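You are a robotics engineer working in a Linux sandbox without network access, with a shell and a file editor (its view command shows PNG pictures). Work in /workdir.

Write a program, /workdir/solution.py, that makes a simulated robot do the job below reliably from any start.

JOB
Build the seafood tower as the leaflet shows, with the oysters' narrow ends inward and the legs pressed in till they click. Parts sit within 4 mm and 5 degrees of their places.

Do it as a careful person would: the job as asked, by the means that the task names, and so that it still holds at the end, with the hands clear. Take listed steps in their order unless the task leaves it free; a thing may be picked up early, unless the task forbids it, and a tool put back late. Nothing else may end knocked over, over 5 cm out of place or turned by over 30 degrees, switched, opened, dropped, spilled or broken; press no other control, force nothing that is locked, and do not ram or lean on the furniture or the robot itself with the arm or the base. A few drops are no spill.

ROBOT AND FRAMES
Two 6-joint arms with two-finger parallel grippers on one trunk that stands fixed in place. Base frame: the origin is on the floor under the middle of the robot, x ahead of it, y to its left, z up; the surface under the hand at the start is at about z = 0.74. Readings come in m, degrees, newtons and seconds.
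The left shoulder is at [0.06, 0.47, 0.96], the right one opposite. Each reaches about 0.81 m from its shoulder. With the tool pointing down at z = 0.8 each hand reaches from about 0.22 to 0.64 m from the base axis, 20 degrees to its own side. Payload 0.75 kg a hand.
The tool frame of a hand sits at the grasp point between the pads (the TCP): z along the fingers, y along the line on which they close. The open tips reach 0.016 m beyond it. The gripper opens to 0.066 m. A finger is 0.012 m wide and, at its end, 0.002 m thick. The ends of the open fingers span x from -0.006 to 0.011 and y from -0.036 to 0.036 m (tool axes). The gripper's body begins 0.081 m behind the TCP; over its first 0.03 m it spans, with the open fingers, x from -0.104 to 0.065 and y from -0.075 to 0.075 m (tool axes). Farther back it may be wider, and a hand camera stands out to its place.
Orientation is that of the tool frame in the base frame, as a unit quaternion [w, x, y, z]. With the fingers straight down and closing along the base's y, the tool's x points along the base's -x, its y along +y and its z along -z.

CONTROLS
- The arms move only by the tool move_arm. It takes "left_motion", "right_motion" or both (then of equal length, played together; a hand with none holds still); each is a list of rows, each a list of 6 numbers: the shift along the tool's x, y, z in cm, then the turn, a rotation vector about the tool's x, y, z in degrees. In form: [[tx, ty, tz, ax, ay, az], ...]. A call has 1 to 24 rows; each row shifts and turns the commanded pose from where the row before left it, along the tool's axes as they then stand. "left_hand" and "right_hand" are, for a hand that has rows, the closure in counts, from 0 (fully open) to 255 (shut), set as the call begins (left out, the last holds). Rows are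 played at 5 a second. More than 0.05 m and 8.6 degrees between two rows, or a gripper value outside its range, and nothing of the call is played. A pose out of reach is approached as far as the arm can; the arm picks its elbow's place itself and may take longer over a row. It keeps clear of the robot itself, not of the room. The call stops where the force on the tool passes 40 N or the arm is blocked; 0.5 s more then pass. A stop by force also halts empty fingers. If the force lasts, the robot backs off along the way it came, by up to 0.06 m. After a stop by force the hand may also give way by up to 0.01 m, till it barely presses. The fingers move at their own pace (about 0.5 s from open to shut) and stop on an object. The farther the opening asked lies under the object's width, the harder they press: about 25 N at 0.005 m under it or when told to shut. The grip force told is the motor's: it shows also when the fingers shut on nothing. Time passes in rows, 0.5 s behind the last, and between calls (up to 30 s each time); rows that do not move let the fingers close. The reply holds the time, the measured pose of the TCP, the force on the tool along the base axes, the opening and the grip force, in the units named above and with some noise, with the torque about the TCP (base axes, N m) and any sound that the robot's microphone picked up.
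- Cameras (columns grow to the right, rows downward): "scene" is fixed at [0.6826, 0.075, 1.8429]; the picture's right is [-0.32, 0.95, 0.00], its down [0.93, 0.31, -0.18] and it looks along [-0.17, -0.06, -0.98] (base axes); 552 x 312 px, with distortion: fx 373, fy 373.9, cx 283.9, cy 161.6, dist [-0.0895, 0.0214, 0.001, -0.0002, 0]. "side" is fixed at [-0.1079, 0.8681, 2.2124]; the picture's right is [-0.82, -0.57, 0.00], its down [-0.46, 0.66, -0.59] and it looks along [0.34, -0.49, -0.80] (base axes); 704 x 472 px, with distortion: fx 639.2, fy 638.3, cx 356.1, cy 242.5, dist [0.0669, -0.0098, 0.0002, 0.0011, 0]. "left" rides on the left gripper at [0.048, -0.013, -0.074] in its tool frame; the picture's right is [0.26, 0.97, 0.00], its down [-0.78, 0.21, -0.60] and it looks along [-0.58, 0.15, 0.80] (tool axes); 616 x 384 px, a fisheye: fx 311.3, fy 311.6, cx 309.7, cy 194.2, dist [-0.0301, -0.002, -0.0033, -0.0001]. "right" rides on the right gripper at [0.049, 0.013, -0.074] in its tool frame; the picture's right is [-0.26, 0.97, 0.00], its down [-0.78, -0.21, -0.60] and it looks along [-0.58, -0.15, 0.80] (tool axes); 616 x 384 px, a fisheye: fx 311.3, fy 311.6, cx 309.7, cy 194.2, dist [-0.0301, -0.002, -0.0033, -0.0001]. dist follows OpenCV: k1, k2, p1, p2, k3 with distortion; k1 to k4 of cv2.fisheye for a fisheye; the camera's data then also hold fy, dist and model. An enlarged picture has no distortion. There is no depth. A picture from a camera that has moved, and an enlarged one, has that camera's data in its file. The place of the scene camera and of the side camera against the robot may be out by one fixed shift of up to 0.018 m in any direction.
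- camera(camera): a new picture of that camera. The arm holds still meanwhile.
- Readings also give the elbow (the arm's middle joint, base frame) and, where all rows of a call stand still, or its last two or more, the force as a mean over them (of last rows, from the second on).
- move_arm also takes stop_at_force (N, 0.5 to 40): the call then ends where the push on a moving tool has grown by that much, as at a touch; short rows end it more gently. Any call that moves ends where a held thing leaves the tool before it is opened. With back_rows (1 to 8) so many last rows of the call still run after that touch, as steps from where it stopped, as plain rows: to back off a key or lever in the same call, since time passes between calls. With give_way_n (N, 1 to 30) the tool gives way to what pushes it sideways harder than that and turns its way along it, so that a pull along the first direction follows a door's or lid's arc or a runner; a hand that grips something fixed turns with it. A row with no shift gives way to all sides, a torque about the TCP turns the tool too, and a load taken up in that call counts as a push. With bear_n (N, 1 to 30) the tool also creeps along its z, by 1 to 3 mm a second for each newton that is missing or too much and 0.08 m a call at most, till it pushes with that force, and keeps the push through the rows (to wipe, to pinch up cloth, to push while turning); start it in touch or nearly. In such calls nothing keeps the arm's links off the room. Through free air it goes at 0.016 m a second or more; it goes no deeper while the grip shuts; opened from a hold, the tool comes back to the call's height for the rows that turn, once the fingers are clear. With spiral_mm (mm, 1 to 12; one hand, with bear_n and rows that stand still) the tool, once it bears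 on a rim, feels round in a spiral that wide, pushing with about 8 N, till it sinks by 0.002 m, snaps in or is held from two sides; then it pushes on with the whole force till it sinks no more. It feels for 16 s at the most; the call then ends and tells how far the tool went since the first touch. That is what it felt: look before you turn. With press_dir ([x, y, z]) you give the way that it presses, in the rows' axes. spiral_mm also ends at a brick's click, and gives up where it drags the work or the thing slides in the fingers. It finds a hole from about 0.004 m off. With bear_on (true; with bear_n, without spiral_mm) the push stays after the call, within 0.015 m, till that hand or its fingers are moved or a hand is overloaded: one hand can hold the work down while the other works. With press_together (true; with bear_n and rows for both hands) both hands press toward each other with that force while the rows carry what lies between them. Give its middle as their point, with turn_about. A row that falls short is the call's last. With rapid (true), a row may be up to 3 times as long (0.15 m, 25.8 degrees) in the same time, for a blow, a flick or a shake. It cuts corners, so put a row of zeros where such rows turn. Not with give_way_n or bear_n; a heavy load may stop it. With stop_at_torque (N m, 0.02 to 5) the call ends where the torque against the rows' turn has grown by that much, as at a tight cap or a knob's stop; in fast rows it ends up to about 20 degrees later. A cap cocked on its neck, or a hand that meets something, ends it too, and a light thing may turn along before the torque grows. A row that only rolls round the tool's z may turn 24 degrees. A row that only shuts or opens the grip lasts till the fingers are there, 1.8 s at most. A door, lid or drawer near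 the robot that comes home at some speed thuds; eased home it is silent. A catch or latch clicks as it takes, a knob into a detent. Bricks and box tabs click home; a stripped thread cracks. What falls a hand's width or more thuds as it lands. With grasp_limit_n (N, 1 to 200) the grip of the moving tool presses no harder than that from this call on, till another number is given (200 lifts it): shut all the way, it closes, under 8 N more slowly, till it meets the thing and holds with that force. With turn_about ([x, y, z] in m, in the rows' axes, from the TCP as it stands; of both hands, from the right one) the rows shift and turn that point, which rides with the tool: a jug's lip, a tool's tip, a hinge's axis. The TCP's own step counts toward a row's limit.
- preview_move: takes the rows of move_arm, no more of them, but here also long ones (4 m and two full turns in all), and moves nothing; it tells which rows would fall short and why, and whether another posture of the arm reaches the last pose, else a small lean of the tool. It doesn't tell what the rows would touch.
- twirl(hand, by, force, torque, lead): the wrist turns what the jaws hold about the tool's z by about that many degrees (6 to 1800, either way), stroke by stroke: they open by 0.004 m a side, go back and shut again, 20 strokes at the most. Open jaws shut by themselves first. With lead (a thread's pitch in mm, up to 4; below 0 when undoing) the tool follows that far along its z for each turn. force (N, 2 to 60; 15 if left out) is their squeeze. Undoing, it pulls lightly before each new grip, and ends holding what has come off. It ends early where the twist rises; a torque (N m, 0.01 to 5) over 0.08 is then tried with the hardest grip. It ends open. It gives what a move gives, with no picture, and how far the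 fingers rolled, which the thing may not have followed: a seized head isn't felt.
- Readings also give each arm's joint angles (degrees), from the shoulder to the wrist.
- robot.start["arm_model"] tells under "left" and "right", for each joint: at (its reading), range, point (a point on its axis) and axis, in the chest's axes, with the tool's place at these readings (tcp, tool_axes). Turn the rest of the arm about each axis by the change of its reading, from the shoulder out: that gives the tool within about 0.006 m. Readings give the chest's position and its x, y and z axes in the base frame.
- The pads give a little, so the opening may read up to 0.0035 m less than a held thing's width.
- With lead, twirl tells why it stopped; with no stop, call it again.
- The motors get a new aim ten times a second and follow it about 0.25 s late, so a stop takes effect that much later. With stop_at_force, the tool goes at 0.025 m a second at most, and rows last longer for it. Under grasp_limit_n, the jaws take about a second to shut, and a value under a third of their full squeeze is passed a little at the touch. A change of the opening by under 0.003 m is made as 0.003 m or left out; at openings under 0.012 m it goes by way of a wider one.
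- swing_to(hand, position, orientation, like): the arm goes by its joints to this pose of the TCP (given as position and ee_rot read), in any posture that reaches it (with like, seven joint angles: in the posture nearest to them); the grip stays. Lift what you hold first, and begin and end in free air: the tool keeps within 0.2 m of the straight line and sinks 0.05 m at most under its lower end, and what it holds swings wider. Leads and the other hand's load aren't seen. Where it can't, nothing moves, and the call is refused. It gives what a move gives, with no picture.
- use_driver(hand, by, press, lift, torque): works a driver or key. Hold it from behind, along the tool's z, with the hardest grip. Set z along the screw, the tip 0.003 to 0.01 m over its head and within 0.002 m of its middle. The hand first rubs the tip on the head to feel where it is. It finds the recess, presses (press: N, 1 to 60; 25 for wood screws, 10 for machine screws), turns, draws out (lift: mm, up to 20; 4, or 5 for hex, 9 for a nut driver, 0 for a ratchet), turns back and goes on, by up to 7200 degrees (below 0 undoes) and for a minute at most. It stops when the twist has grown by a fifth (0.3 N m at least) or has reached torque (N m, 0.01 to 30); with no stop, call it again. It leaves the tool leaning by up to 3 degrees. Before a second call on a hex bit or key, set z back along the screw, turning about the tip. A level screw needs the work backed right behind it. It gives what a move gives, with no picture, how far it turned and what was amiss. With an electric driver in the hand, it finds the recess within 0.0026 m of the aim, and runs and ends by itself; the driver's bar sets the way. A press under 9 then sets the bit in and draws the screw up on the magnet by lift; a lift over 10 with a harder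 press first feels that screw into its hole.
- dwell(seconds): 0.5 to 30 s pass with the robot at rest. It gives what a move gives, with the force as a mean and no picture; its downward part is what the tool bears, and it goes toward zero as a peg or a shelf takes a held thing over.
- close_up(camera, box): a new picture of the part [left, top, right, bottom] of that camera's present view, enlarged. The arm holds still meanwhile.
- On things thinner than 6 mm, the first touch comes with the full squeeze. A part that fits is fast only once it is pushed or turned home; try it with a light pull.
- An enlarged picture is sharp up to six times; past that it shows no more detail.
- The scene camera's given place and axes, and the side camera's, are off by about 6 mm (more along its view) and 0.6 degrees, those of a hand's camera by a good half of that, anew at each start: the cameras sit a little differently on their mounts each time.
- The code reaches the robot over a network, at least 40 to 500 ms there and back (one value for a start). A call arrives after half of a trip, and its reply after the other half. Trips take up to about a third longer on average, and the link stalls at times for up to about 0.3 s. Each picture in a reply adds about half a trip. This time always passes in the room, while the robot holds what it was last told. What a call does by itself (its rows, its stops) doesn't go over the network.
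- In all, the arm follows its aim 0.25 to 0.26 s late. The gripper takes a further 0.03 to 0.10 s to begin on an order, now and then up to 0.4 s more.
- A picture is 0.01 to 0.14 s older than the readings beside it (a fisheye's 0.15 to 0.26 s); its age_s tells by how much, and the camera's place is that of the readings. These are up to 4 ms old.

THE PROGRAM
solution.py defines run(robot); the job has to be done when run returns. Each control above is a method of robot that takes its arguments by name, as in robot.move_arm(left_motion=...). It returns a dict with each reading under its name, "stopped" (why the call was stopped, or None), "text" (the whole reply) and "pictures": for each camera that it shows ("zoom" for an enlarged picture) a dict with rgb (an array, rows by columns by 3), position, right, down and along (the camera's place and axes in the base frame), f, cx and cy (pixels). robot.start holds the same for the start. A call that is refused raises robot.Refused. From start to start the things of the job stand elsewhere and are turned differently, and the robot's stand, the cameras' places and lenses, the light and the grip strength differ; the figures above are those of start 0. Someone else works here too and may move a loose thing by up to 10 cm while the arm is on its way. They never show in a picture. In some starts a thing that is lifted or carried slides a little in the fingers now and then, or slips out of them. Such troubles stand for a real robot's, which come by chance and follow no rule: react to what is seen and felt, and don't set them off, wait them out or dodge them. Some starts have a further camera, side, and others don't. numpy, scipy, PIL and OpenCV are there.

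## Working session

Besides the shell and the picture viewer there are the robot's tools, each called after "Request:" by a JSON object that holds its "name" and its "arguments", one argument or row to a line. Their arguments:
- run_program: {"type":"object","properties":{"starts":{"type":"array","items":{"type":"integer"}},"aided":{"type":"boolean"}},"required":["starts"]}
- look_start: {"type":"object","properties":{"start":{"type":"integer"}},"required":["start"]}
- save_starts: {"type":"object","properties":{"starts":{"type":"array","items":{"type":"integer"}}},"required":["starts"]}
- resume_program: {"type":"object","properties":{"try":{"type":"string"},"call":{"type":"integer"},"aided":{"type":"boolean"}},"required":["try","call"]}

Start 0 reads:
t: 0.0
left_position: [0.3743, 0.1853, 1.016]
left_ee_rot: [-0.007, 0.001, 1.0, 0.007]
left_force: [0.3, 0.0, 0.0]
left_moment: [0.03, 0.02, -0.03]
left_finger_gap: 0.066
left_grip_force: 0.0
left_joint angles: [42.2, 13.7, 0.0, 80.5, 0.0, 87.0, 42.0]
left_elbow: [0.1559, 0.3831, 1.2371]
right_position: [0.374, -0.1849, 1.0082]
right_ee_rot: [-0.008, -0.002, 1.0, -0.007]
right_force: [0.5, 0.5, -0.6]
right_moment: [0.03, 0.01, 0.0]
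right_finger_gap: 0.066
right_grip_force: 0.0
right_joint angles: [42.3, 13.9, 0.0, 81.6, 0.0, 85.7, 42.0]
right_elbow: [0.156, -0.383, 1.237]
chest position: [-0.0001, 0.0002, 0.9599]
chest axes: [[1.0, -0.0002, 0.0], [0.0002, 1.0, 0.0], [0.0, 0.0, 1.0]]
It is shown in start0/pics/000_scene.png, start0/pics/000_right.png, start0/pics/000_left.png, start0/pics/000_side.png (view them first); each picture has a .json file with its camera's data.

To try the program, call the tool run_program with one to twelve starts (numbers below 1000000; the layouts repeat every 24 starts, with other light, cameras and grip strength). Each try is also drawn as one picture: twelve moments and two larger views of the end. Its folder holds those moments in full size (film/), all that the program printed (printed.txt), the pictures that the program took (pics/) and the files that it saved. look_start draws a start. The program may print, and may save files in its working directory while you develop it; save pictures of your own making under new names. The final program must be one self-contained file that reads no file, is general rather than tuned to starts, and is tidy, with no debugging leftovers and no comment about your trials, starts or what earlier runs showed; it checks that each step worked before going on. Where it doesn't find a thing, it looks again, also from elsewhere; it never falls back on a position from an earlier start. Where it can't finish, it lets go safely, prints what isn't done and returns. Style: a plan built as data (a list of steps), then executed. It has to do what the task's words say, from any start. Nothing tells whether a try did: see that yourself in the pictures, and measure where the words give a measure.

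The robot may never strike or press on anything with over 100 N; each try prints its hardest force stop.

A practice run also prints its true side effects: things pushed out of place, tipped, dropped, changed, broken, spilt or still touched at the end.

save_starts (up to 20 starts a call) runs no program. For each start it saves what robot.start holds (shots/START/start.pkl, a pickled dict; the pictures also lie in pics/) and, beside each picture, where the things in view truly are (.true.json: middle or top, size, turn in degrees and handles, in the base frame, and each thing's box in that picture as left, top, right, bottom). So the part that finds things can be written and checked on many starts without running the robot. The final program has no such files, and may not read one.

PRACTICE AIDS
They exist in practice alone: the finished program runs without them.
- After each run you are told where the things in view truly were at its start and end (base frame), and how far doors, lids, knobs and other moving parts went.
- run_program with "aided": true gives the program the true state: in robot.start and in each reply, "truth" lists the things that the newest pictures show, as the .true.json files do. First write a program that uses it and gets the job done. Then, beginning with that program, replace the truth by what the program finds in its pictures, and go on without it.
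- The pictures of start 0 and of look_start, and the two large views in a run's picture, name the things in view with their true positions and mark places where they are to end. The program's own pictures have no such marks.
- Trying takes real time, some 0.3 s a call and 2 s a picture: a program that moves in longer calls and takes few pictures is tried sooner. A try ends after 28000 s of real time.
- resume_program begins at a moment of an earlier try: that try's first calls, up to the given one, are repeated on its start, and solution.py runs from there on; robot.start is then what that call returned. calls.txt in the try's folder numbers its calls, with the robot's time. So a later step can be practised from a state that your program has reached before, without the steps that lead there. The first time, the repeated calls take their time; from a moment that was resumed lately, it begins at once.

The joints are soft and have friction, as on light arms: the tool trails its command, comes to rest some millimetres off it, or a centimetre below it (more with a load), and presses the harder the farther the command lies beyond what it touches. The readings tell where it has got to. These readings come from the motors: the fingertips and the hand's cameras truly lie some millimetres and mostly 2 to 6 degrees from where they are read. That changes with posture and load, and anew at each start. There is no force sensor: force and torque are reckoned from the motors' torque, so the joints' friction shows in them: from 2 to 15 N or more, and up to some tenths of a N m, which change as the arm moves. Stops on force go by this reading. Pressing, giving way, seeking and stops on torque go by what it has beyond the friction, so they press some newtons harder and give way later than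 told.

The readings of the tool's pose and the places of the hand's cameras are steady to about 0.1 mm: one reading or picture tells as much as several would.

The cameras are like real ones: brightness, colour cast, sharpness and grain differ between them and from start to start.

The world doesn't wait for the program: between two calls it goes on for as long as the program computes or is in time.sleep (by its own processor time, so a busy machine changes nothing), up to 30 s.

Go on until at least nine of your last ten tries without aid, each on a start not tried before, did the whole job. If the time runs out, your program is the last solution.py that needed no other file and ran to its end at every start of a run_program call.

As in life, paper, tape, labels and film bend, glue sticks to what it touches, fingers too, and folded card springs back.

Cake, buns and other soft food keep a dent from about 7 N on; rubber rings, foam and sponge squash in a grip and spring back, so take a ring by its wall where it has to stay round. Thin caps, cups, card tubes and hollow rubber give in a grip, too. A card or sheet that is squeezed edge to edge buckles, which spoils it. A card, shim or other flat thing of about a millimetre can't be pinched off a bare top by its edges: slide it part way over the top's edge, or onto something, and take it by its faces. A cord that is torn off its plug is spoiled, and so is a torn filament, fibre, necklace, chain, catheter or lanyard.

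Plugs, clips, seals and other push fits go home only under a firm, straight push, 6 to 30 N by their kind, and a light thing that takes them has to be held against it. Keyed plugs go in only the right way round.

```bash
cd /workdir; ls -laR . | head -50; cat start0/pics/*.json; nproc; free -g; python3 -V; pip list 2>/dev/null
```

```text
.:
total 16
drwxr-xr-x  4 agent agent 4096 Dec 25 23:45 .
drwxr-xr-x 22 root  root  4096 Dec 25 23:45 ..
drwxr-xr-x  2 agent agent 4096 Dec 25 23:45 pics
drwxr-xr-x  3 agent agent 4096 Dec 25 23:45 start0

./pics:
total 8
drwxr-xr-x 2 agent agent 4096 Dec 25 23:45 .
drwxr-xr-x 4 agent agent 4096 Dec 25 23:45 ..

./start0:
total 12
drwxr-xr-x 3 agent agent 4096 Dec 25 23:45 .
drwxr-xr-x 4 agent agent 4096 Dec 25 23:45 ..
drwxr-xr-x 2 agent agent 4096 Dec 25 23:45 pics

./start0/pics:
total 1444
drwxr-xr-x 2 agent agent   4096 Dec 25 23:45 .
drwxr-xr-x 3 agent agent   4096 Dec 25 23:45 ..
-rw-r--r-- 1 agent agent    275 Jan  1  1970 000_left.json
-rw-r--r-- 1 agent agent 355084 Jan  1  1970 000_left.png
-rw-r--r-- 1 agent agent    276 Jan  1  1970 000_right.json
-rw-r--r-- 1 agent agent 364737 Jan  1  1970 000_right.png
-rw-r--r-- 1 agent agent    274 Jan  1  1970 000_scene.json
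-rw-r--r-- 1 agent agent 312328 Jan  1  1970 000_scene.png
-rw-r--r-- 1 agent agent    278 Jan  1  1970 000_side.json
-rw-r--r-- 1 agent agent 413208 Jan  1  1970 000_side.png
{"position": [0.326, 0.1713, 1.0895], "right": [-0.2551, 0.9668, 0.0171], "down": [0.7842, 0.1965, 0.5887], "along": [0.5658, 0.1635, -0.8082], "f": 311.3, "cx": 309.7, "cy": 194.2, "fy": 311.6, "dist": [-0.0301, -0.002, -0.0033, -0.0001], "model": "fisheye", "age_s": 0.203}{"position": [0.3265, -0.1713, 1.0827], "right": [0.252, 0.9676, -0.017], "down": [0.7854, -0.1942, 0.5877], "along": [0.5653, -0.1614, -0.8089], "f": 311.3, "cx": 309.7, "cy": 194.2, "fy": 311.6, "dist": [-0.0301, -0.002, -0.0033, -0.0001], "model": "fisheye", "age_s": 0.17}{"position": [0.6826, 0.075, 1.8429], "right": [-0.318, 0.9481, 0.0], "down": [0.9323, 0.3127, -0.1816], "along": [-0.1721, -0.0577, -0.9834], "f": 373.0, "cx": 283.9, "cy": 161.6, "fy": 373.9, "dist": [-0.0895, 0.0214, 0.001, -0.0002, 0], "model": "radial", "age_s": 0.044}{"position": [-0.1079, 0.8681, 2.2124], "right": [-0.8196, -0.5729, 0.0], "down": [-0.4605, 0.6589, -0.5948], "along": [0.3407, -0.4875, -0.8039], "f": 639.2, "cx": 356.1, "cy": 242.5, "fy": 638.3, "dist": [0.0669, -0.0098, 0.0002, 0.0011, 0], "model": "radial", "age_s": 0.036}2
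               total        used        free      shared  buff/cache   available
Mem:               3           0           3           0           0           3
Swap:              0           0           0
Python 3.13.15
```

View /workdir/start0/pics/000_scene.png

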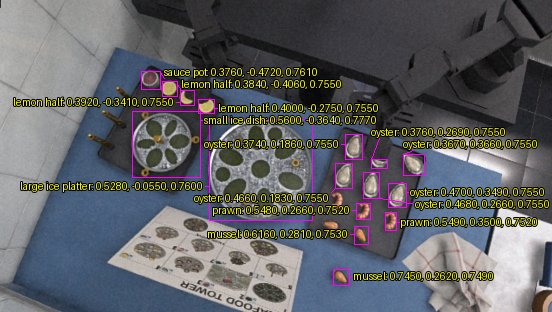

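View /workdir/start0/pics/000_right.png

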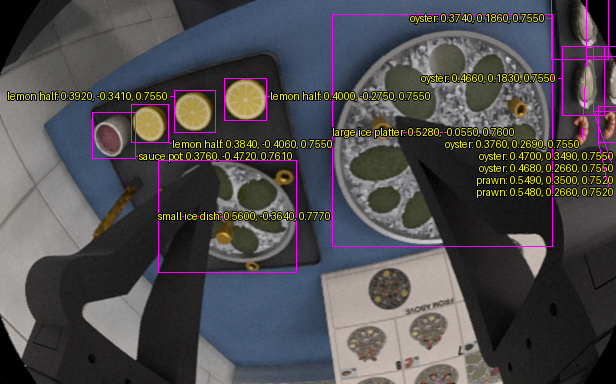

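View /workdir/start0/pics/000_left.png

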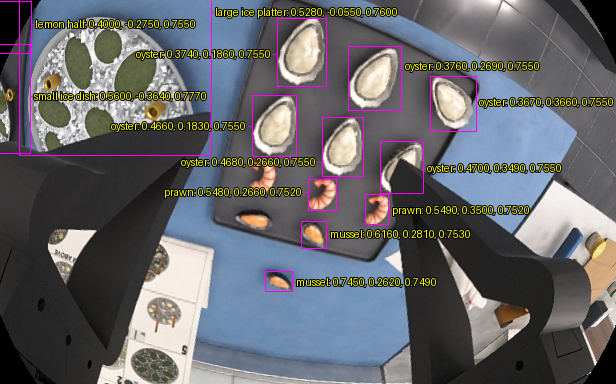

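View /workdir/start0/pics/000_side.png

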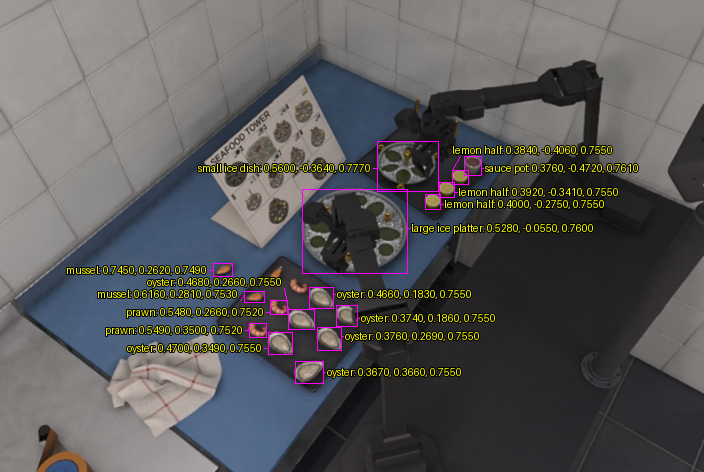

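Request:
{"name": "save_starts", "arguments": {
  "starts": [0,1,2,3,4,5,6,7,8,9,10,11]
}}

```text
shots/0: start.pkl, pics/000_scene.true.json, pics/000_right.true.json, pics/000_left.true.json, pics/000_side.true.json
shots/1: start.pkl, pics/000_scene.true.json, pics/000_right.true.json, pics/000_left.true.json, pics/000_side.true.json
shots/2: start.pkl, pics/000_scene.true.json, pics/000_right.true.json, pics/000_left.true.json, pics/000_side.true.json
shots/3: start.pkl, pics/000_scene.true.json, pics/000_right.true.json, pics/000_left.true.json, pics/000_side.true.json
shots/4: start.pkl, pics/000_scene.true.json, pics/000_right.true.json, pics/000_left.true.json, pics/000_side.true.json
shots/5: start.pkl, pics/000_scene.true.json, pics/000_right.true.json, pics/000_left.true.json, pics/000_side.true.json
shots/6: start.pkl, pics/000_scene.true.json, pics/000_right.true.json, pics/000_left.true.json, pics/000_side.true.json
shots/7: start.pkl, pics/000_scene.true.json, pics/000_right.true.json, pics/000_left.true.json, pics/000_side.true.json
shots/8: start.pkl, pics/000_scene.true.json, pics/000_right.true.json, pics/000_left.true.json, pics/000_side.true.json
shots/9: start.pkl, pics/000_scene.true.json, pics/000_right.true.json, pics/000_left.true.json, pics/000_side.true.json
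shots/10: start.pkl, pics/000_scene.true.json, pics/000_right.true.json, pics/000_left.true.json, pics/000_side.true.json
shots/11: start.pkl, pics/000_scene.true.json, pics/000_right.true.json, pics/000_left.true.json, pics/000_side.true.json
```

```bash
cd /workdir; ls -R shots | head -40; cat shots/0/pics/*scene*.true.json; python3 -c "
import pickle
d=pickle.load(open('shots/0/start.pkl','rb'))
for k,v in d.items():
    if k!='pictures': print(k,':',v)
for k,v in d['pictures'].items(): print(k,{a:(b if a!='rgb' else b.shape) for a,b in v.items()})
"; python3 -c "import cv2,numpy,scipy,PIL; print(cv2.__version__,numpy.__version__,scipy.__version__,PIL.__version__)"; python3 -c "import matplotlib"; which gcc g++
```

```text
shots:
0
1
10
11
2
3
4
5
6
7
8
9

shots/0:
pics
start.pkl

shots/0/pics:
000_left.json
000_left.png
000_left.true.json
000_right.json
000_right.png
000_right.true.json
000_scene.json
000_scene.png
000_scene.true.json
000_side.json
000_side.png
000_side.true.json

shots/1:
pics
start.pkl

shots/1/pics:
000_left.json
000_left.png
000_left.true.json
{"time_s": 0.0, "things": [{"name": "large ice platter", "centre": [0.528, -0.055, 0.76], "size": [0.3, 0.3, 0.04], "yaw": -93.0, "tilt": 0, "foot_top_z": [0.74, 0.78], "box": [209, 119, 312, 220]}, {"name": "oyster", "centre": [0.367, 0.366, 0.755], "size": [0.075, 0.045, 0.022], "yaw": 63.0, "tilt": 0, "foot_top_z": [0.744, 0.766], "box": [403, 154, 424, 175]}, {"name": "oyster", "centre": [0.376, 0.269, 0.755], "size": [0.075, 0.045, 0.022], "yaw": -8.0, "tilt": 0, "foot_top_z": [0.744, 0.766], "box": [371, 159, 387, 168]}, {"name": "oyster", "centre": [0.374, 0.186, 0.755], "size": [0.075, 0.045, 0.022], "yaw": 2.0, "tilt": 0, "foot_top_z": [0.744, 0.766], "box": [345, 134, 362, 159]}, {"name": "oyster",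 "centre": [0.47, 0.349, 0.755], "size": [0.075, 0.045, 0.022], "yaw": -5.0, "tilt": 0, "foot_top_z": [0.744, 0.766], "box": [388, 183, 406, 207]}, {"name": "oyster", "centre": [0.468, 0.266, 0.755], "size": [0.075, 0.045, 0.022], "yaw": 7.0, "tilt": 0, "foot_top_z": [0.744, 0.766], "box": [363, 172, 379, 198]}, {"name": "oyster", "centre": [0.466, 0.183, 0.755], "size": [0.075, 0.045, 0.022], "yaw": -4.0, "tilt": 0, "foot_top_z": [0.744, 0.766], "box": [335, 163, 352, 188]}, {"name": "lemon half", "centre": [0.4, -0.275, 0.755], "size": [0.046, 0.046, 0.023], "yaw": -97.0, "tilt": 0, "foot_top_z": [0.744, 0.767], "box": [198, 99, 214, 113]}, {"name": "lemon half", "centre": [0.392, -0.341, 0.755], "size": [0.046, 0.046, 0.023], "yaw": -97.0, "tilt": 0, "foot_top_z": [0.744, 0.767], "box": [180, 90, 194, 105]}, {"name": "lemon half", "centre": [0.384, -0.406, 0.755], "size": [0.046, 0.046, 0.023], "yaw": -97.0, "tilt": 0, "foot_top_z": [0.744, 0.767], "box": [162, 81, 177, 96]}, {"name": "sauce pot", "centre": [0.376, -0.472, 0.761], "size": [0.05, 0.05, 0.034], "yaw": -97.0, "tilt": 0, "foot_top_z": [0.744, 0.778], "box": [141, 71, 160, 89]}, {"name": "small ice dish", "centre": [0.56, -0.364, 0.777], "size": [0.199, 0.204, 0.066], "yaw": -97.0, "tilt": 0, "foot_top_z": [0.744, 0.81], "box": [132, 111, 200, 177]}, {"name": "prawn", "centre": [0.549, 0.35, 0.752], "size": [0.052, 0.034, 0.016], "yaw": 5.0, "tilt": 0, "foot_top_z": [0.744, 0.76], "box": [385, 212, 396, 230]}, {"name": "mussel", "centre": [0.616, 0.281, 0.753], "size": [0.055, 0.027, 0.018], "yaw": -128.0, "tilt": 0, "foot_top_z": [0.744, 0.762], "box": [354, 226, 368, 244]}, {"name": "prawn", "centre": [0.548, 0.266, 0.752], "size": [0.052, 0.034, 0.016], "yaw": -6.0, "tilt": 0, "foot_top_z": [0.744, 0.76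], "box": [356, 203, 370, 219]}, {"name": "mussel", "centre": [0.745, 0.262, 0.749], "size": [0.055, 0.027, 0.018], "yaw": -114.0, "tilt": 0, "foot_top_z": [0.74, 0.758], "box": [333, 269, 349, 285]}]}stopped : None
text : t: 0.0
left_position: [0.3743, 0.1853, 1.016]
left_ee_rot: [-0.007, 0.001, 1.0, 0.007]
left_force: [0.3, 0.0, 0.0]
left_moment: [0.03, 0.02, -0.03]
left_finger_gap: 0.066
left_grip_force: 0.0
left_joint angles: [42.2, 13.7, 0.0, 80.5, 0.0, 87.0, 42.0]
left_elbow: [0.1559, 0.3831, 1.2371]
right_position: [0.374, -0.1849, 1.0082]
right_ee_rot: [-0.008, -0.002, 1.0, -0.007]
right_force: [0.5, 0.5, -0.6]
right_moment: [0.03, 0.01, 0.0]
right_finger_gap: 0.066
right_grip_force: 0.0
right_joint angles: [42.3, 13.9, 0.0, 81.6, 0.0, 85.7, 42.0]
right_elbow: [0.156, -0.383, 1.237]
chest position: [-0.0001, 0.0002, 0.9599]
chest axes: [[1.0, -0.0002, 0.0], [0.0002, 1.0, 0.0], [0.0, 0.0, 1.0]]
t : 0.0
left_position : [0.3743, 0.1853, 1.016]
left_ee_rot : [-0.007, 0.001, 1.0, 0.007]
left_force : [0.3, 0.0, 0.0]
left_moment : [0.03, 0.02, -0.03]
left_finger_gap : 0.066
left_grip_force : 0.0
left_joint angles : [42.2, 13.7, 0.0, 80.5, 0.0, 87.0, 42.0]
left_elbow : [0.1559, 0.3831, 1.2371]
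right_position : [0.374, -0.1849, 1.0082]
right_ee_rot : [-0.008, -0.002, 1.0, -0.007]
right_force : [0.5, 0.5, -0.6]
right_moment : [0.03, 0.01, 0.0]
right_finger_gap : 0.066
right_grip_force : 0.0
right_joint angles : [42.3, 13.9, 0.0, 81.6, 0.0, 85.7, 42.0]
right_elbow : [0.156, -0.383, 1.237]
chest position : [-0.0001, 0.0002, 0.9599]
chest axes : [[1.0, -0.0002, 0.0], [0.0002, 1.0, 0.0], [0.0, 0.0, 1.0]]
arm_model : {'left': {'at': [42.15, 13.69, 0.0, 80.47, 0.04, 87.01, 42.04], 'range': [[-175.0, 175.0], [-104.0, 70.0], [0.0, 0.0], [2.0, 178.0], [-175.0, 175.0], [-105.0, 126.0], [-175.0, 175.0]], 'point': [[0.06, 0.47, -0.048], [0.06, 0.47, 0.0], [0.06, 0.47, 0.0], [0.1555, 0.3835, 0.2774], [0.3034, 0.2496, 0.2629], [0.3773, 0.1827, 0.2556], [0.3757, 0.1841, 0.1509]], 'axis': [[0.0, 0.0, -1.0], [0.6711, 0.7413, 0.0], [0.0, 0.0, 0.0], [0.6711, 0.7413, 0.0], [-0.7394, 0.6694, 0.0725], [0.6711, 0.7414, -0.0007], [0.0156, -0.0132, 0.9998]], 'slides': [False, False, False, False, False, False, False], 'tcp': [0.3743, 0.1853, 0.0559], 'tool_axes': [[-0.9999, 0.001, 0.0148], [0.0012, 0.9999, 0.0132], [-0.0148, 0.0132, -0.9998]]}, 'right': {'at': [42.27, 13.94, 0.0, 81.62, 0.04, 85.72, 42.01], 'range': [[-175.0, 175.0], [-104.0, 70.0], [0.0, 0.0], [2.0, 178.0], [-175.0, 175.0], [-105.0, 126.0], [-175.0, 175.0]], 'point': [[0.06, -0.47, -0.0481], [0.06, -0.47, 0.0], [0.06, -0.47, 0.0], [0.1562, -0.3825, 0.2768], [0.3036, -0.2486, 0.2575], [0.3772, -0.1817, 0.2478], [0.3754, -0.1832, 0.143]], 'axis': [[0.0, 0.0, 1.0], [-0.6726, 0.74, 0.0], [0.0, 0.0, 0.0], [-0.6726, 0.74, 0.0], [0.7366, 0.6694, -0.0969], [-0.6725, 0.7401, 0.0006], [-0.0169, -0.0145, -0.9998]], 'slides': [False, False, False, False, False, False, False], 'tcp': [0.3739, -0.1846, 0.0481], 'tool_axes': [[-0.9999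, -0.0034, 0.0162], [-0.0037, 0.9999, -0.0144], [-0.0161, -0.0145, -0.9998]]}}
scene {'position': array([0.6826, 0.075 , 1.8429]), 'right': array([-0.318 ,  0.9481,  0.    ]), 'down': array([ 0.9323,  0.3127, -0.1816]), 'along': array([-0.1721, -0.0577, -0.9834]), 'f': 373.0, 'cx': 283.9, 'cy': 161.6, 'fy': 373.9, 'dist': array([-0.0895,  0.0214,  0.001 , -0.0002,  0.    ]), 'model': 'radial', 'age_s': 0.044, 'rgb': (312, 552, 3)}
right {'position': array([ 0.3265, -0.1713,  1.0827]), 'right': array([ 0.252 ,  0.9676, -0.017 ]), 'down': array([ 0.7854, -0.1942,  0.5877]), 'along': array([ 0.5653, -0.1614, -0.8089]), 'f': 311.3, 'cx': 309.7, 'cy': 194.2, 'fy': 311.6, 'dist': array([-0.0301, -0.002 , -0.0033, -0.0001]), 'model': 'fisheye', 'age_s': 0.17, 'rgb': (384, 616, 3)}
left {'position': array([0.326 , 0.1713, 1.0895]), 'right': array([-0.2551,  0.9668,  0.0171]), 'down': array([0.7842, 0.1965, 0.5887]), 'along': array([ 0.5658,  0.1635, -0.8082]), 'f': 311.3, 'cx': 309.7, 'cy': 194.2, 'fy': 311.6, 'dist': array([-0.0301, -0.002 , -0.0033, -0.0001]), 'model': 'fisheye', 'age_s': 0.203, 'rgb': (384, 616, 3)}
side {'position': array([-0.1079,  0.8681,  2.2124]), 'right': array([-0.8196, -0.5729,  0.    ]), 'down': array([-0.4605,  0.6589, -0.5948]), 'along': array([ 0.3407, -0.4875, -0.8039]), 'f': 639.2, 'cx': 356.1, 'cy': 242.5, 'fy': 638.3, 'dist': array([ 0.0669, -0.0098,  0.0002,  0.0011,  0.    ]), 'model': 'radial', 'age_s': 0.036, 'rgb': (472, 704, 3)}
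4.12.0 2.3.5 1.16.1 12.3.0Traceback (most recent call last):
  File "<string>", line 1, in <module>
    import matplotlib
ModuleNotFoundError: No module named 'matplotlib'
which: no gcc in (/usr/local/sbin:/usr/local/bin:/usr/sbin:/usr/bin:/sbin:/bin)
which: no g++ in (/usr/local/sbin:/usr/local/bin:/usr/sbin:/usr/bin:/sbin:/bin)
```

Request:
{"name": "save_starts", "arguments": {
  "starts": [12,13,14,15,16,17,18,19,20,21,22,23]
}}

```text
shots/12: start.pkl, pics/000_scene.true.json, pics/000_right.true.json, pics/000_left.true.json, pics/000_side.true.json
shots/13: start.pkl, pics/000_scene.true.json, pics/000_right.true.json, pics/000_left.true.json, pics/000_side.true.json
shots/14: start.pkl, pics/000_scene.true.json, pics/000_right.true.json, pics/000_left.true.json, pics/000_side.true.json
shots/15: start.pkl, pics/000_scene.true.json, pics/000_right.true.json, pics/000_left.true.json, pics/000_side.true.json
shots/16: start.pkl, pics/000_scene.true.json, pics/000_right.true.json, pics/000_left.true.json, pics/000_side.true.json
shots/17: start.pkl, pics/000_scene.true.json, pics/000_right.true.json, pics/000_left.true.json, pics/000_side.true.json
shots/18: start.pkl, pics/000_scene.true.json, pics/000_right.true.json, pics/000_left.true.json, pics/000_side.true.json
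shots/19: start.pkl, pics/000_scene.true.json, pics/000_right.true.json, pics/000_left.true.json, pics/000_side.true.json
shots/20: start.pkl, pics/000_scene.true.json, pics/000_right.true.json, pics/000_left.true.json, pics/000_side.true.json
shots/21: start.pkl, pics/000_scene.true.json, pics/000_right.true.json, pics/000_left.true.json, pics/000_side.true.json
shots/22: start.pkl, pics/000_scene.true.json, pics/000_right.true.json, pics/000_left.true.json, pics/000_side.true.json
shots/23: start.pkl, pics/000_scene.true.json, pics/000_right.true.json, pics/000_left.true.json, pics/000_side.true.json
```

```bash
cd /workdir; mkdir -p dev viz; python3 -c "
import pickle,cv2,numpy as np
for g in range(2):
    ims=[]
    for s in range(g*6,g*6+6):
        d=pickle.load(open(f'shots/{s}/start.pkl','rb'))
        print(s,{k:(v['rgb'].shape,np.round(v['position'],2),v['f']) for k,v in d['pictures'].items()})
        im=d['pictures']['scene']['rgb'][:,:,::-1]
        im=cv2.resize(im,(828,468),interpolation=cv2.INTER_CUBIC)
        cv2.putText(im,str(s),(5,25),0,1,(0,255,255),2)
        ims.append(im)
    cv2.imwrite(f'viz/scenes{g}.png',np.vstack([np.hstack(ims[i:i+2]) for i in (0,2,4)]))
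"
```

```text
0 {'scene': ((312, 552, 3), array([0.68, 0.08, 1.84]), 373.0), 'right': ((384, 616, 3), array([ 0.33, -0.17,  1.08]), 311.3), 'left': ((384, 616, 3), array([0.33, 0.17, 1.09]), 311.3), 'side': ((472, 704, 3), array([-0.11,  0.87,  2.21]), 639.2)}
1 {'scene': ((312, 552, 3), array([ 0.57, -0.46,  2.15]), 355.3), 'right': ((384, 616, 3), array([ 0.4 , -0.36,  1.1 ]), 311.3), 'left': ((384, 616, 3), array([0.24, 0.02, 1.12]), 311.3), 'side': ((472, 704, 3), array([-0.03,  0.67,  1.77]), 639.2)}
2 {'scene': ((312, 552, 3), array([ 0.8 , -0.32,  2.15]), 376.9), 'right': ((384, 616, 3), array([ 0.27, -0.15,  1.1 ]), 311.3), 'left': ((384, 616, 3), array([0.28, 0.12, 1.06]), 311.3), 'side': ((472, 704, 3), array([-0.28,  1.03,  2.  ]), 639.2)}
3 {'scene': ((312, 552, 3), array([ 0.04, -0.18,  1.79]), 376.2), 'right': ((384, 616, 3), array([ 0.27, -0.14,  1.13]), 311.3), 'left': ((384, 616, 3), array([0.32, 0.18, 1.05]), 311.3), 'side': ((472, 704, 3), array([0.17, 0.65, 1.52]), 494.5)}
4 {'scene': ((312, 552, 3), array([ 0.79, -0.06,  1.78]), 381.5), 'right': ((384, 616, 3), array([ 0.32, -0.17,  1.06]), 311.3), 'left': ((384, 616, 3), array([0.27, 0.13, 1.11]), 311.3), 'side': ((472, 704, 3), array([-0.11,  0.47,  1.94]), 639.2)}
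5 {'scene': ((312, 552, 3), array([0.28, 0.13, 1.83]), 311.4), 'right': ((384, 616, 3), array([ 0.22, -0.09,  1.14]), 311.3), 'left': ((384, 616, 3), array([0.29, 0.1 , 1.08]), 311.3), 'side': ((472, 704, 3), array([0.62, 0.79, 1.9 ]), 630.4)}
6 {'scene': ((312, 552, 3), array([ 0.64, -0.11,  1.83]), 339.4), 'right': ((384, 616, 3), array([ 0.28, -0.12,  1.09]), 311.3), 'left': ((384, 616, 3), array([0.27, 0.14, 1.1 ]), 311.3), 'side': ((472, 704, 3), array([-0.16,  1.1 ,  1.98]), 639.2)}
7 {'scene': ((312, 552, 3), array([0.09, 0.08, 2.17]), 401.1), 'right': ((384, 616, 3), array([ 0.32, -0.18,  1.08]), 311.3), 'left': ((384, 616, 3), array([0.35, 0.12, 1.03]), 311.3), 'side': ((472, 704, 3), array([-0.27,  1.64,  2.13]), 639.2)}
8 {'scene': ((312, 552, 3), array([ 0.82, -0.19,  2.15]), 401.1), 'right': ((384, 616, 3), array([ 0.29, -0.1 ,  1.09]), 311.3), 'left': ((384, 616, 3), array([0.28, 0.13, 1.13]), 311.3), 'side': ((472, 704, 3), array([0.15, 0.46, 1.69]), 466.4)}
9 {'scene': ((312, 552, 3), array([0.69, 0.01, 1.82]), 374.4), 'right': ((384, 616, 3), array([ 0.28, -0.11,  1.09]), 311.3), 'left': ((384, 616, 3), array([0.22, 0.08, 1.14]), 311.3), 'side': ((472, 704, 3), array([-0.08,  0.98,  2.18]), 639.2)}
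10 {'scene': ((312, 552, 3), array([0.63, 0.12, 1.78]), 327.9), 'right': ((384, 616, 3), array([ 0.26, -0.16,  1.13]), 311.3), 'left': ((384, 616, 3), array([0.29, 0.1 , 1.08]), 311.3), 'side': ((472, 704, 3), array([0.03, 0.84, 1.73]), 639.2)}
11 {'scene': ((312, 552, 3), array([ 0.72, -0.2 ,  1.84]), 369.7), 'right': ((384, 616, 3), array([ 0.28, -0.24,  1.12]), 311.3), 'left': ((384, 616, 3), array([0.3 , 0.03, 1.1 ]), 311.3), 'side': ((472, 704, 3), array([-0.21,  1.49,  2.23]), 639.2)}
```

View /workdir/viz/scenes0.png

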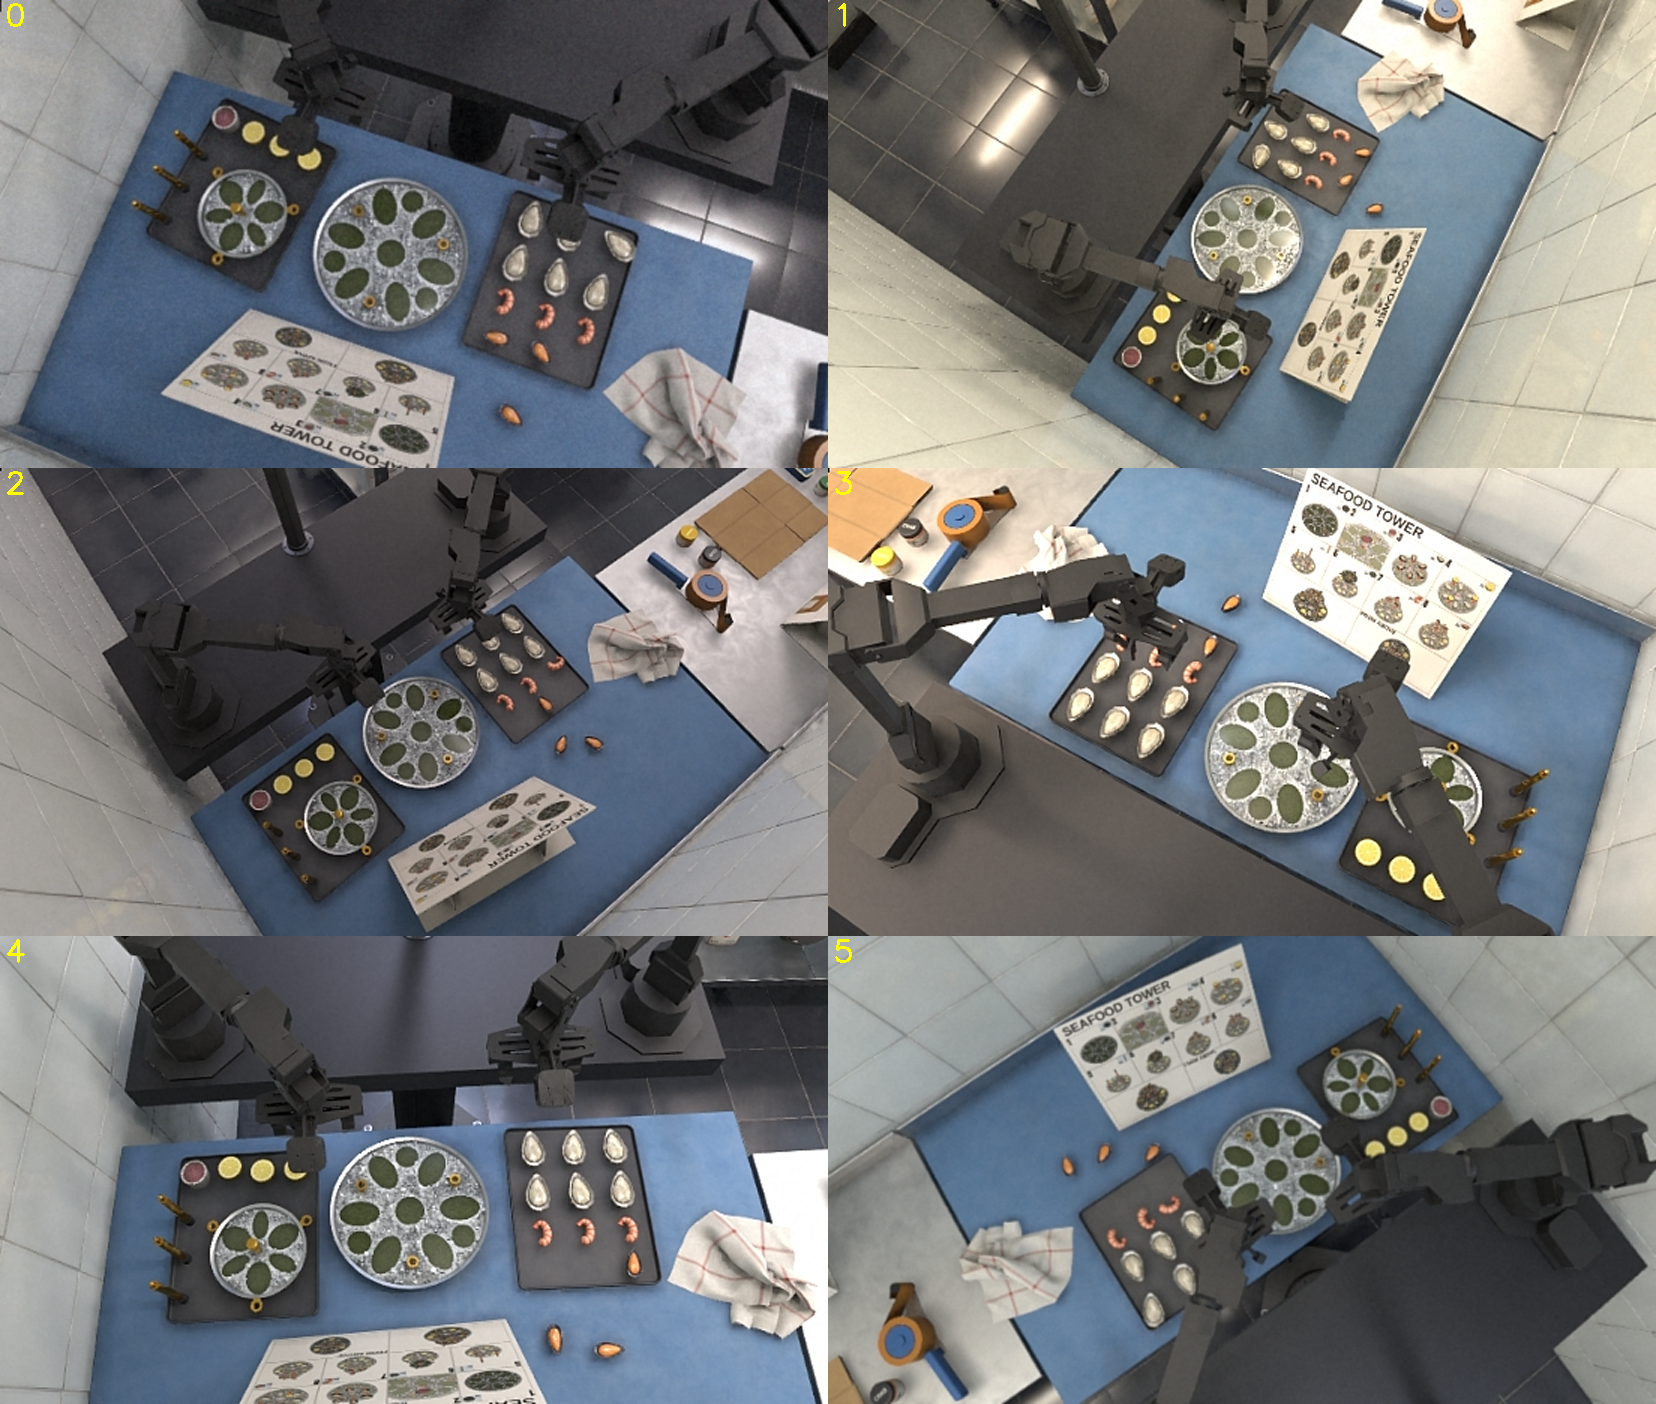

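View /workdir/viz/scenes1.png

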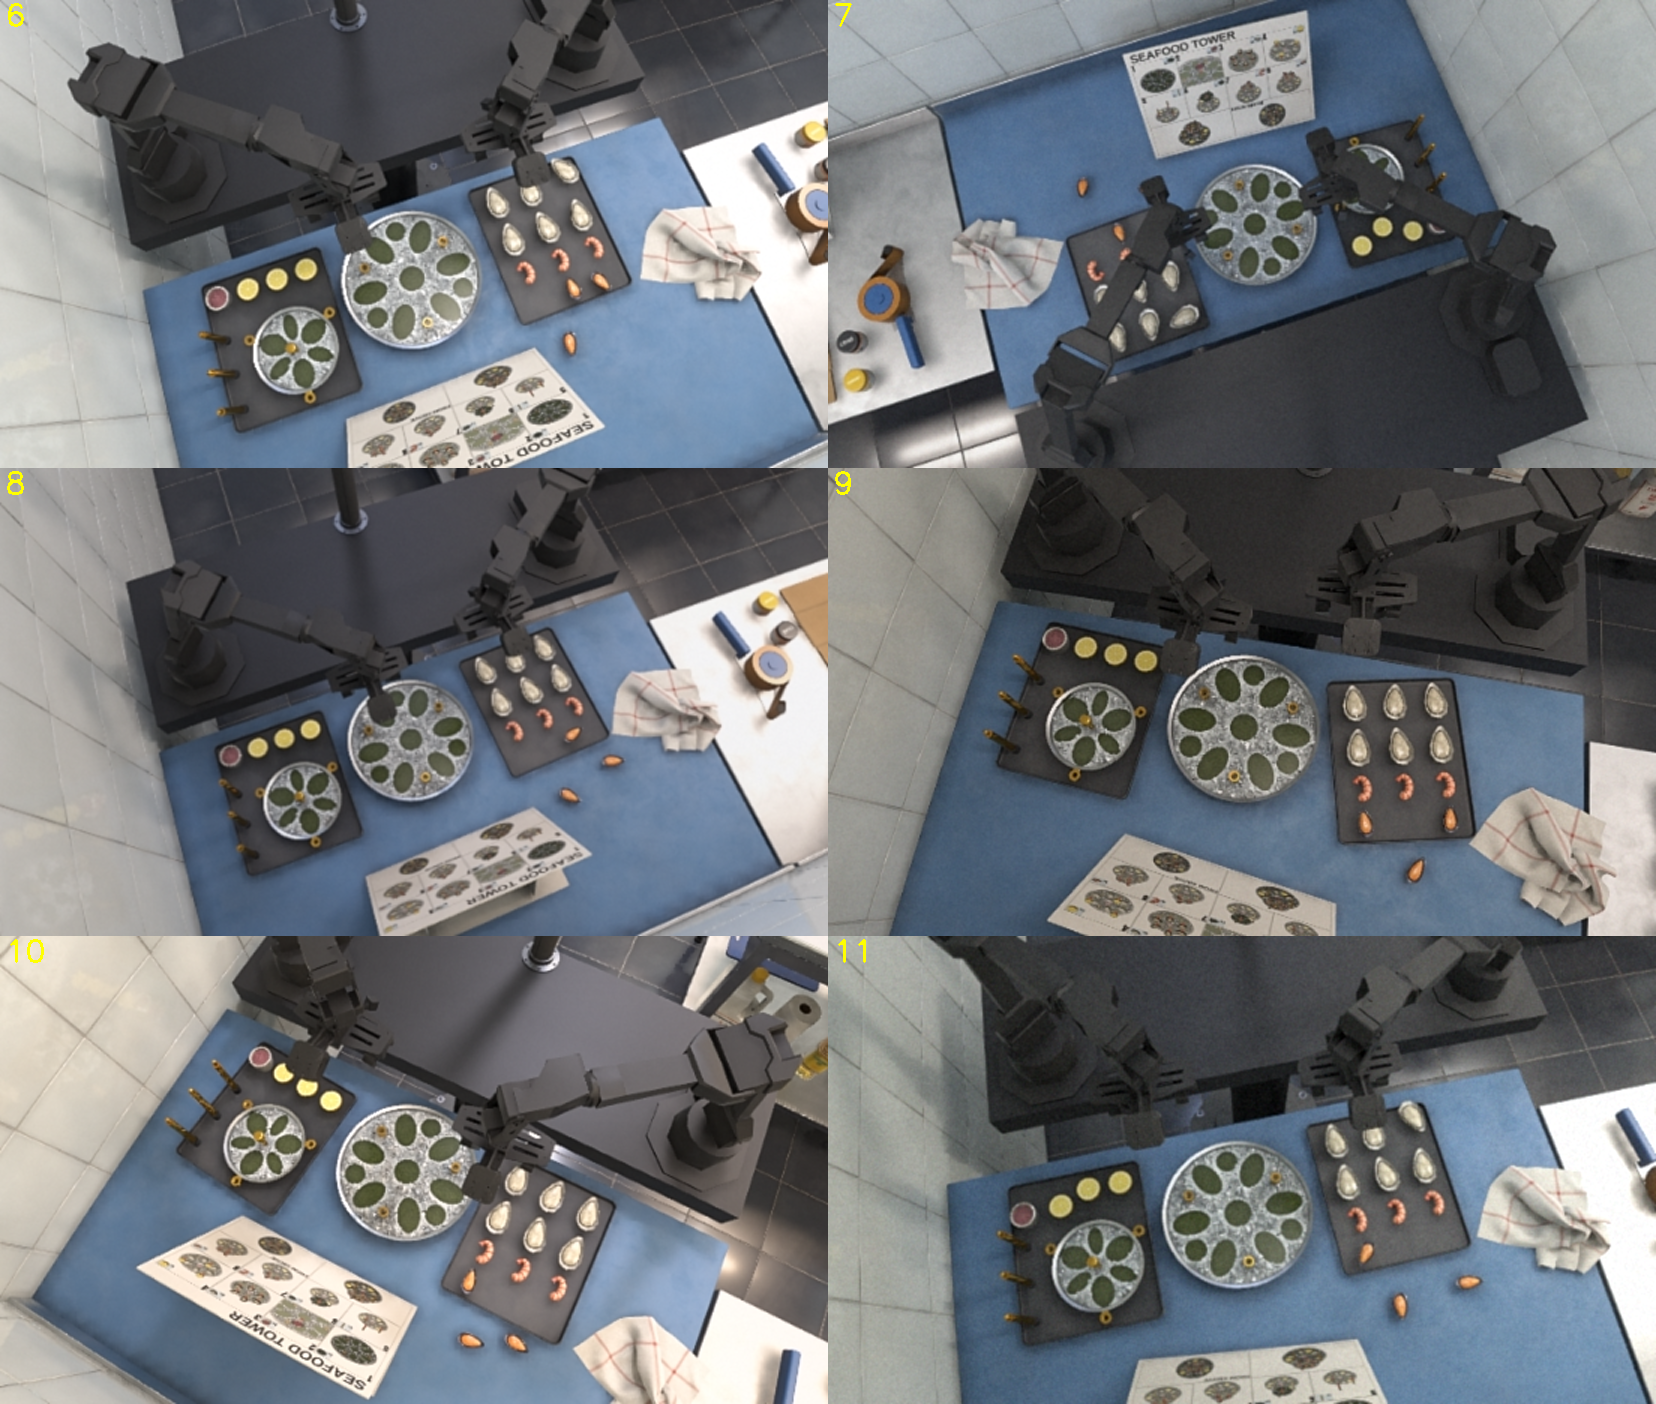

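```bash
cd /workdir; cat > solution.py <<'E'
import numpy as np, cv2
from scipy.spatial.transform import Rotation as Rot
def Rq(q): return Rot.from_quat([q[1],q[2],q[3],q[0]]).as_matrix()
DOWN=np.diag([-1.,1,-1])
class A:
    def __init__(s,robot):
        s.r=robot; s.last=robot.start
        s.cmd={h:(np.array(robot.start[h+'_position']),Rq(robot.start[h+'_ee_rot'])) for h in('left','right')}
    def go(s,h,p,R,**kw):
        p0,R0=s.cmd[h]; p=np.array(p,float)
        rv=Rot.from_matrix(R0.T@R).as_rotvec()
        n=int(max(np.linalg.norm(p-p0)/0.03,np.degrees(np.linalg.norm(rv))/8))+1
        rows=[];Rc=R0
        for i in range(n):
            rows.append(list(Rc.T@(p-p0)/n*100)+list(np.degrees(rv)/n)); Rc=Rc@Rot.from_rotvec(rv/n).as_matrix()
        rows=[[float(v) for v in r] for r in rows]
        s.last=s.r.move_arm(**{h+'_motion':rows},**kw); s.cmd[h]=(p,R)
        print(h,'cmd',p,'err',np.round((np.array(s.last[h+'_position'])-p)*1000,1),np.round(np.degrees(Rot.from_matrix(Rq(s.last[h+'_ee_rot'])@R.T).as_rotvec()),2),list(s.last['pictures']))
        return s.last
def run(robot):
    a=A(robot)
    r=robot.close_up(camera='side',box=[195,70,355,255]); print(r['text']); print({k:(v if k!='rgb' else v.shape) for k,v in r['pictures']['zoom'].items()})
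    r=a.go('right',[0.55,-0.15,0.98],Rot.from_euler('y',-35,degrees=True).as_matrix()@DOWN); print(r['text'])
    r=robot.camera(camera='right'); print(r['text'])
    for b in ([150,60,470,330],[150,60,310,190],[310,60,470,190],[150,150,310,280],[310,150,470,280]):
        r=robot.close_up(camera='right',box=b); print(r['text'],{k:(v if k!='rgb' else v.shape) for k,v in r['pictures']['zoom'].items()})
    r=a.go('right',[0.45,-0.42,1.0],DOWN)
    r=robot.camera(camera='right')
    r=robot.close_up(camera='scene',box=[200,110,320,230])
    r=robot.close_up(camera='scene',box=[80,60,230,200])
    r=a.go('left',[0.48,0.0,0.95],DOWN)
    r=robot.camera(camera='left')
    r=robot.close_up(camera='left',box=[150,20,450,260])
E
```

```text
(no output)
```

Request:
{"name": "run_program", "arguments": {
  "starts": [0],
  "aided": true
}}

```text
start 0: the program ran to its end; ended at 13 s after 15 calls; force stops 0; side effects: none; picture: runs/003_start0/film.png
truly, at the start (base frame, m): large ice platter middle [0.528, -0.055, 0.76], turned -93.0 degrees; oyster middle [0.367, 0.366, 0.755], turned 63.0 degrees; oyster middle [0.376, 0.269, 0.755], turned -8.0 degrees; oyster middle [0.374, 0.186, 0.755], turned 2.0 degrees; oyster middle [0.47, 0.349, 0.755], turned -5.0 degrees; oyster middle [0.468, 0.266, 0.755], turned 7.0 degrees; oyster middle [0.466, 0.183, 0.755], turned -4.0 degrees; lemon half middle [0.4, -0.275, 0.755], turned -97.0 degrees; lemon half middle [0.392, -0.341, 0.755], turned -97.0 degrees; lemon half middle [0.384, -0.406, 0.755], turned -97.0 degrees; sauce pot middle [0.376, -0.472, 0.761], turned -97.0 degrees; small ice dish middle [0.56, -0.364, 0.777], turned -97.0 degrees; prawn middle [0.549, 0.35, 0.752], turned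 5.0 degrees; mussel middle [0.616, 0.281, 0.753], turned -128.0 degrees; prawn middle [0.548, 0.266, 0.752], turned -6.0 degrees; mussel middle [0.745, 0.262, 0.749], turned -114.0 degrees
truly, at the end (base frame, m): large ice platter middle [0.528, -0.055, 0.76], turned -93.0 degrees; oyster middle [0.367, 0.366, 0.755], turned 63.0 degrees; oyster middle [0.376, 0.269, 0.755], turned -8.0 degrees; oyster middle [0.374, 0.186, 0.755], turned 2.0 degrees; oyster middle [0.47, 0.349, 0.755], turned -5.0 degrees; oyster middle [0.468, 0.266, 0.755], turned 7.0 degrees; oyster middle [0.466, 0.183, 0.755], turned -4.0 degrees; lemon half middle [0.4, -0.275, 0.755], turned -97.0 degrees; lemon half middle [0.392, -0.341, 0.755], turned -97.0 degrees; lemon half middle [0.384, -0.406, 0.755], turned -97.0 degrees; sauce pot middle [0.376, -0.472, 0.761], turned -97.0 degrees; small ice dish middle [0.56, -0.364, 0.777], turned -97.0 degrees; prawn middle [0.549, 0.35, 0.752], turned 5.0 degrees; mussel middle [0.616, 0.281, 0.753], turned -128.0 degrees; prawn middle [0.548, 0.266, 0.752], turned -6.0 degrees; mussel middle [0.745, 0.262, 0.749], turned -114.0 degrees
, 3)}
right cmd [ 0.55 -0.15  0.98] err [-4.2  0.7 -1.6] [-0.32  1.03  0.26] []
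t: 2.6
left_position: [0.3736, 0.1857, 1.016]
left_ee_rot: [-0.009, 0.001, 1.0, 0.008]
left_force: [-2.0, 1.3, -1.2]
left_moment: [-0.05, -0.05, 0.01]
left_finger_gap: 0.066
left_grip_force: 0.1
left_joint angles: [42.1, 13.7, 0.0, 80.4, 0.0, 87.3, 42.0]
left_elbow: [0.156, 0.384, 1.2369]
right_position: [0.5458, -0.1493, 0.9784]
right_ee_rot: [0.292, -0.003, 0.956, -0.002]
right_force: [-3.4, -3.2, 0.0]
right_moment: [-0.04, 0.07, 0.0]
right_finger_gap: 0.066
right_grip_force: 0.0
right_joint angles: [40.6, 28.8, 0.0, 70.8, -26.0, 56.2, 50.3]
right_elbow: [0.2089, -0.3421, 1.1941]
right joints allow a turn about the tool's z of: [120.0, -220.0]
chest position: [-0.0001, 0.0002, 0.9599]
chest axes: [[1.0, 0.0, 0.0], [0.0, 1.0, 0.0], [0.0, 0.0, 1.0]]
taken
1.59 times; it has an f, cx and cy of its own {'position': array([ 0.4647, -0.1368,  1.0123]), 'right': array([0.2073, 0.968 , 0.1414]), 'down': array([ 0.3067, -0.2015,  0.9303]), 'along': array([ 0.9289, -0.1494, -0.3387]), 'f': 495.2, 'cx': 307.2, 'cy': 306.0, 'age_s': 0.169, 'rgb': (616, 616, 3)}
3.19 times; it has an f, cx and cy of its own {'position': array([ 0.4648, -0.1367,  1.0124]), 'right': array([0.2073, 0.968 , 0.1416]), 'down': array([ 0.3066, -0.2017,  0.9303]), 'along': array([ 0.929 , -0.1494, -0.3386]), 'f': 993.4, 'cx': 614.9, 'cy': 572.6, 'age_s': 0.196, 'rgb': (616, 616, 3)}
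3.19 times; it has an f, cx and cy of its own {'position': array([ 0.4649, -0.1367,  1.0124]), 'right': array([0.2074, 0.9679, 0.1418]), 'down': array([ 0.3064, -0.2019,  0.9303]), 'along': array([ 0.9291, -0.1494, -0.3384]), 'f': 992.0, 'cx': -1.1, 'cy': 572.4, 'age_s': 0.186, 'rgb': (616, 616, 3)}
3.36 times; it has an f, cx and cy of its own {'position': array([ 0.4649, -0.1367,  1.0124]), 'right': array([0.2074, 0.9679, 0.142 ]), 'down': array([ 0.3062, -0.202 ,  0.9303]), 'along': array([ 0.9291, -0.1495, -0.3382]), 'f': 1046.1, 'cx': 614.9, 'cy': 225.6, 'age_s': 0.196, 'rgb': (616, 616, 3)}
3.36 times; it has an f, cx and cy of its own {'position': array([ 0.465 , -0.1367,  1.0125]), 'right': array([0.2074, 0.9679, 0.1421]), 'down': array([ 0.306 , -0.2022,  0.9304]), 'along': array([ 0.9292, -0.1495, -0.3381]), 'f': 1044.5, 'cx': -1.1, 'cy': 225.7, 'age_s': 0.179, 'rgb': (616, 616, 3)}
right cmd [ 0.45 -0.42  1.  ] err [ 1.2  1.9 -6.3] [ 0.57  0.46 -0.34] []
left cmd [0.48 0.   0.95] err [-31.1  58.4  20.7] [0.34 0.23 0.23] []
```

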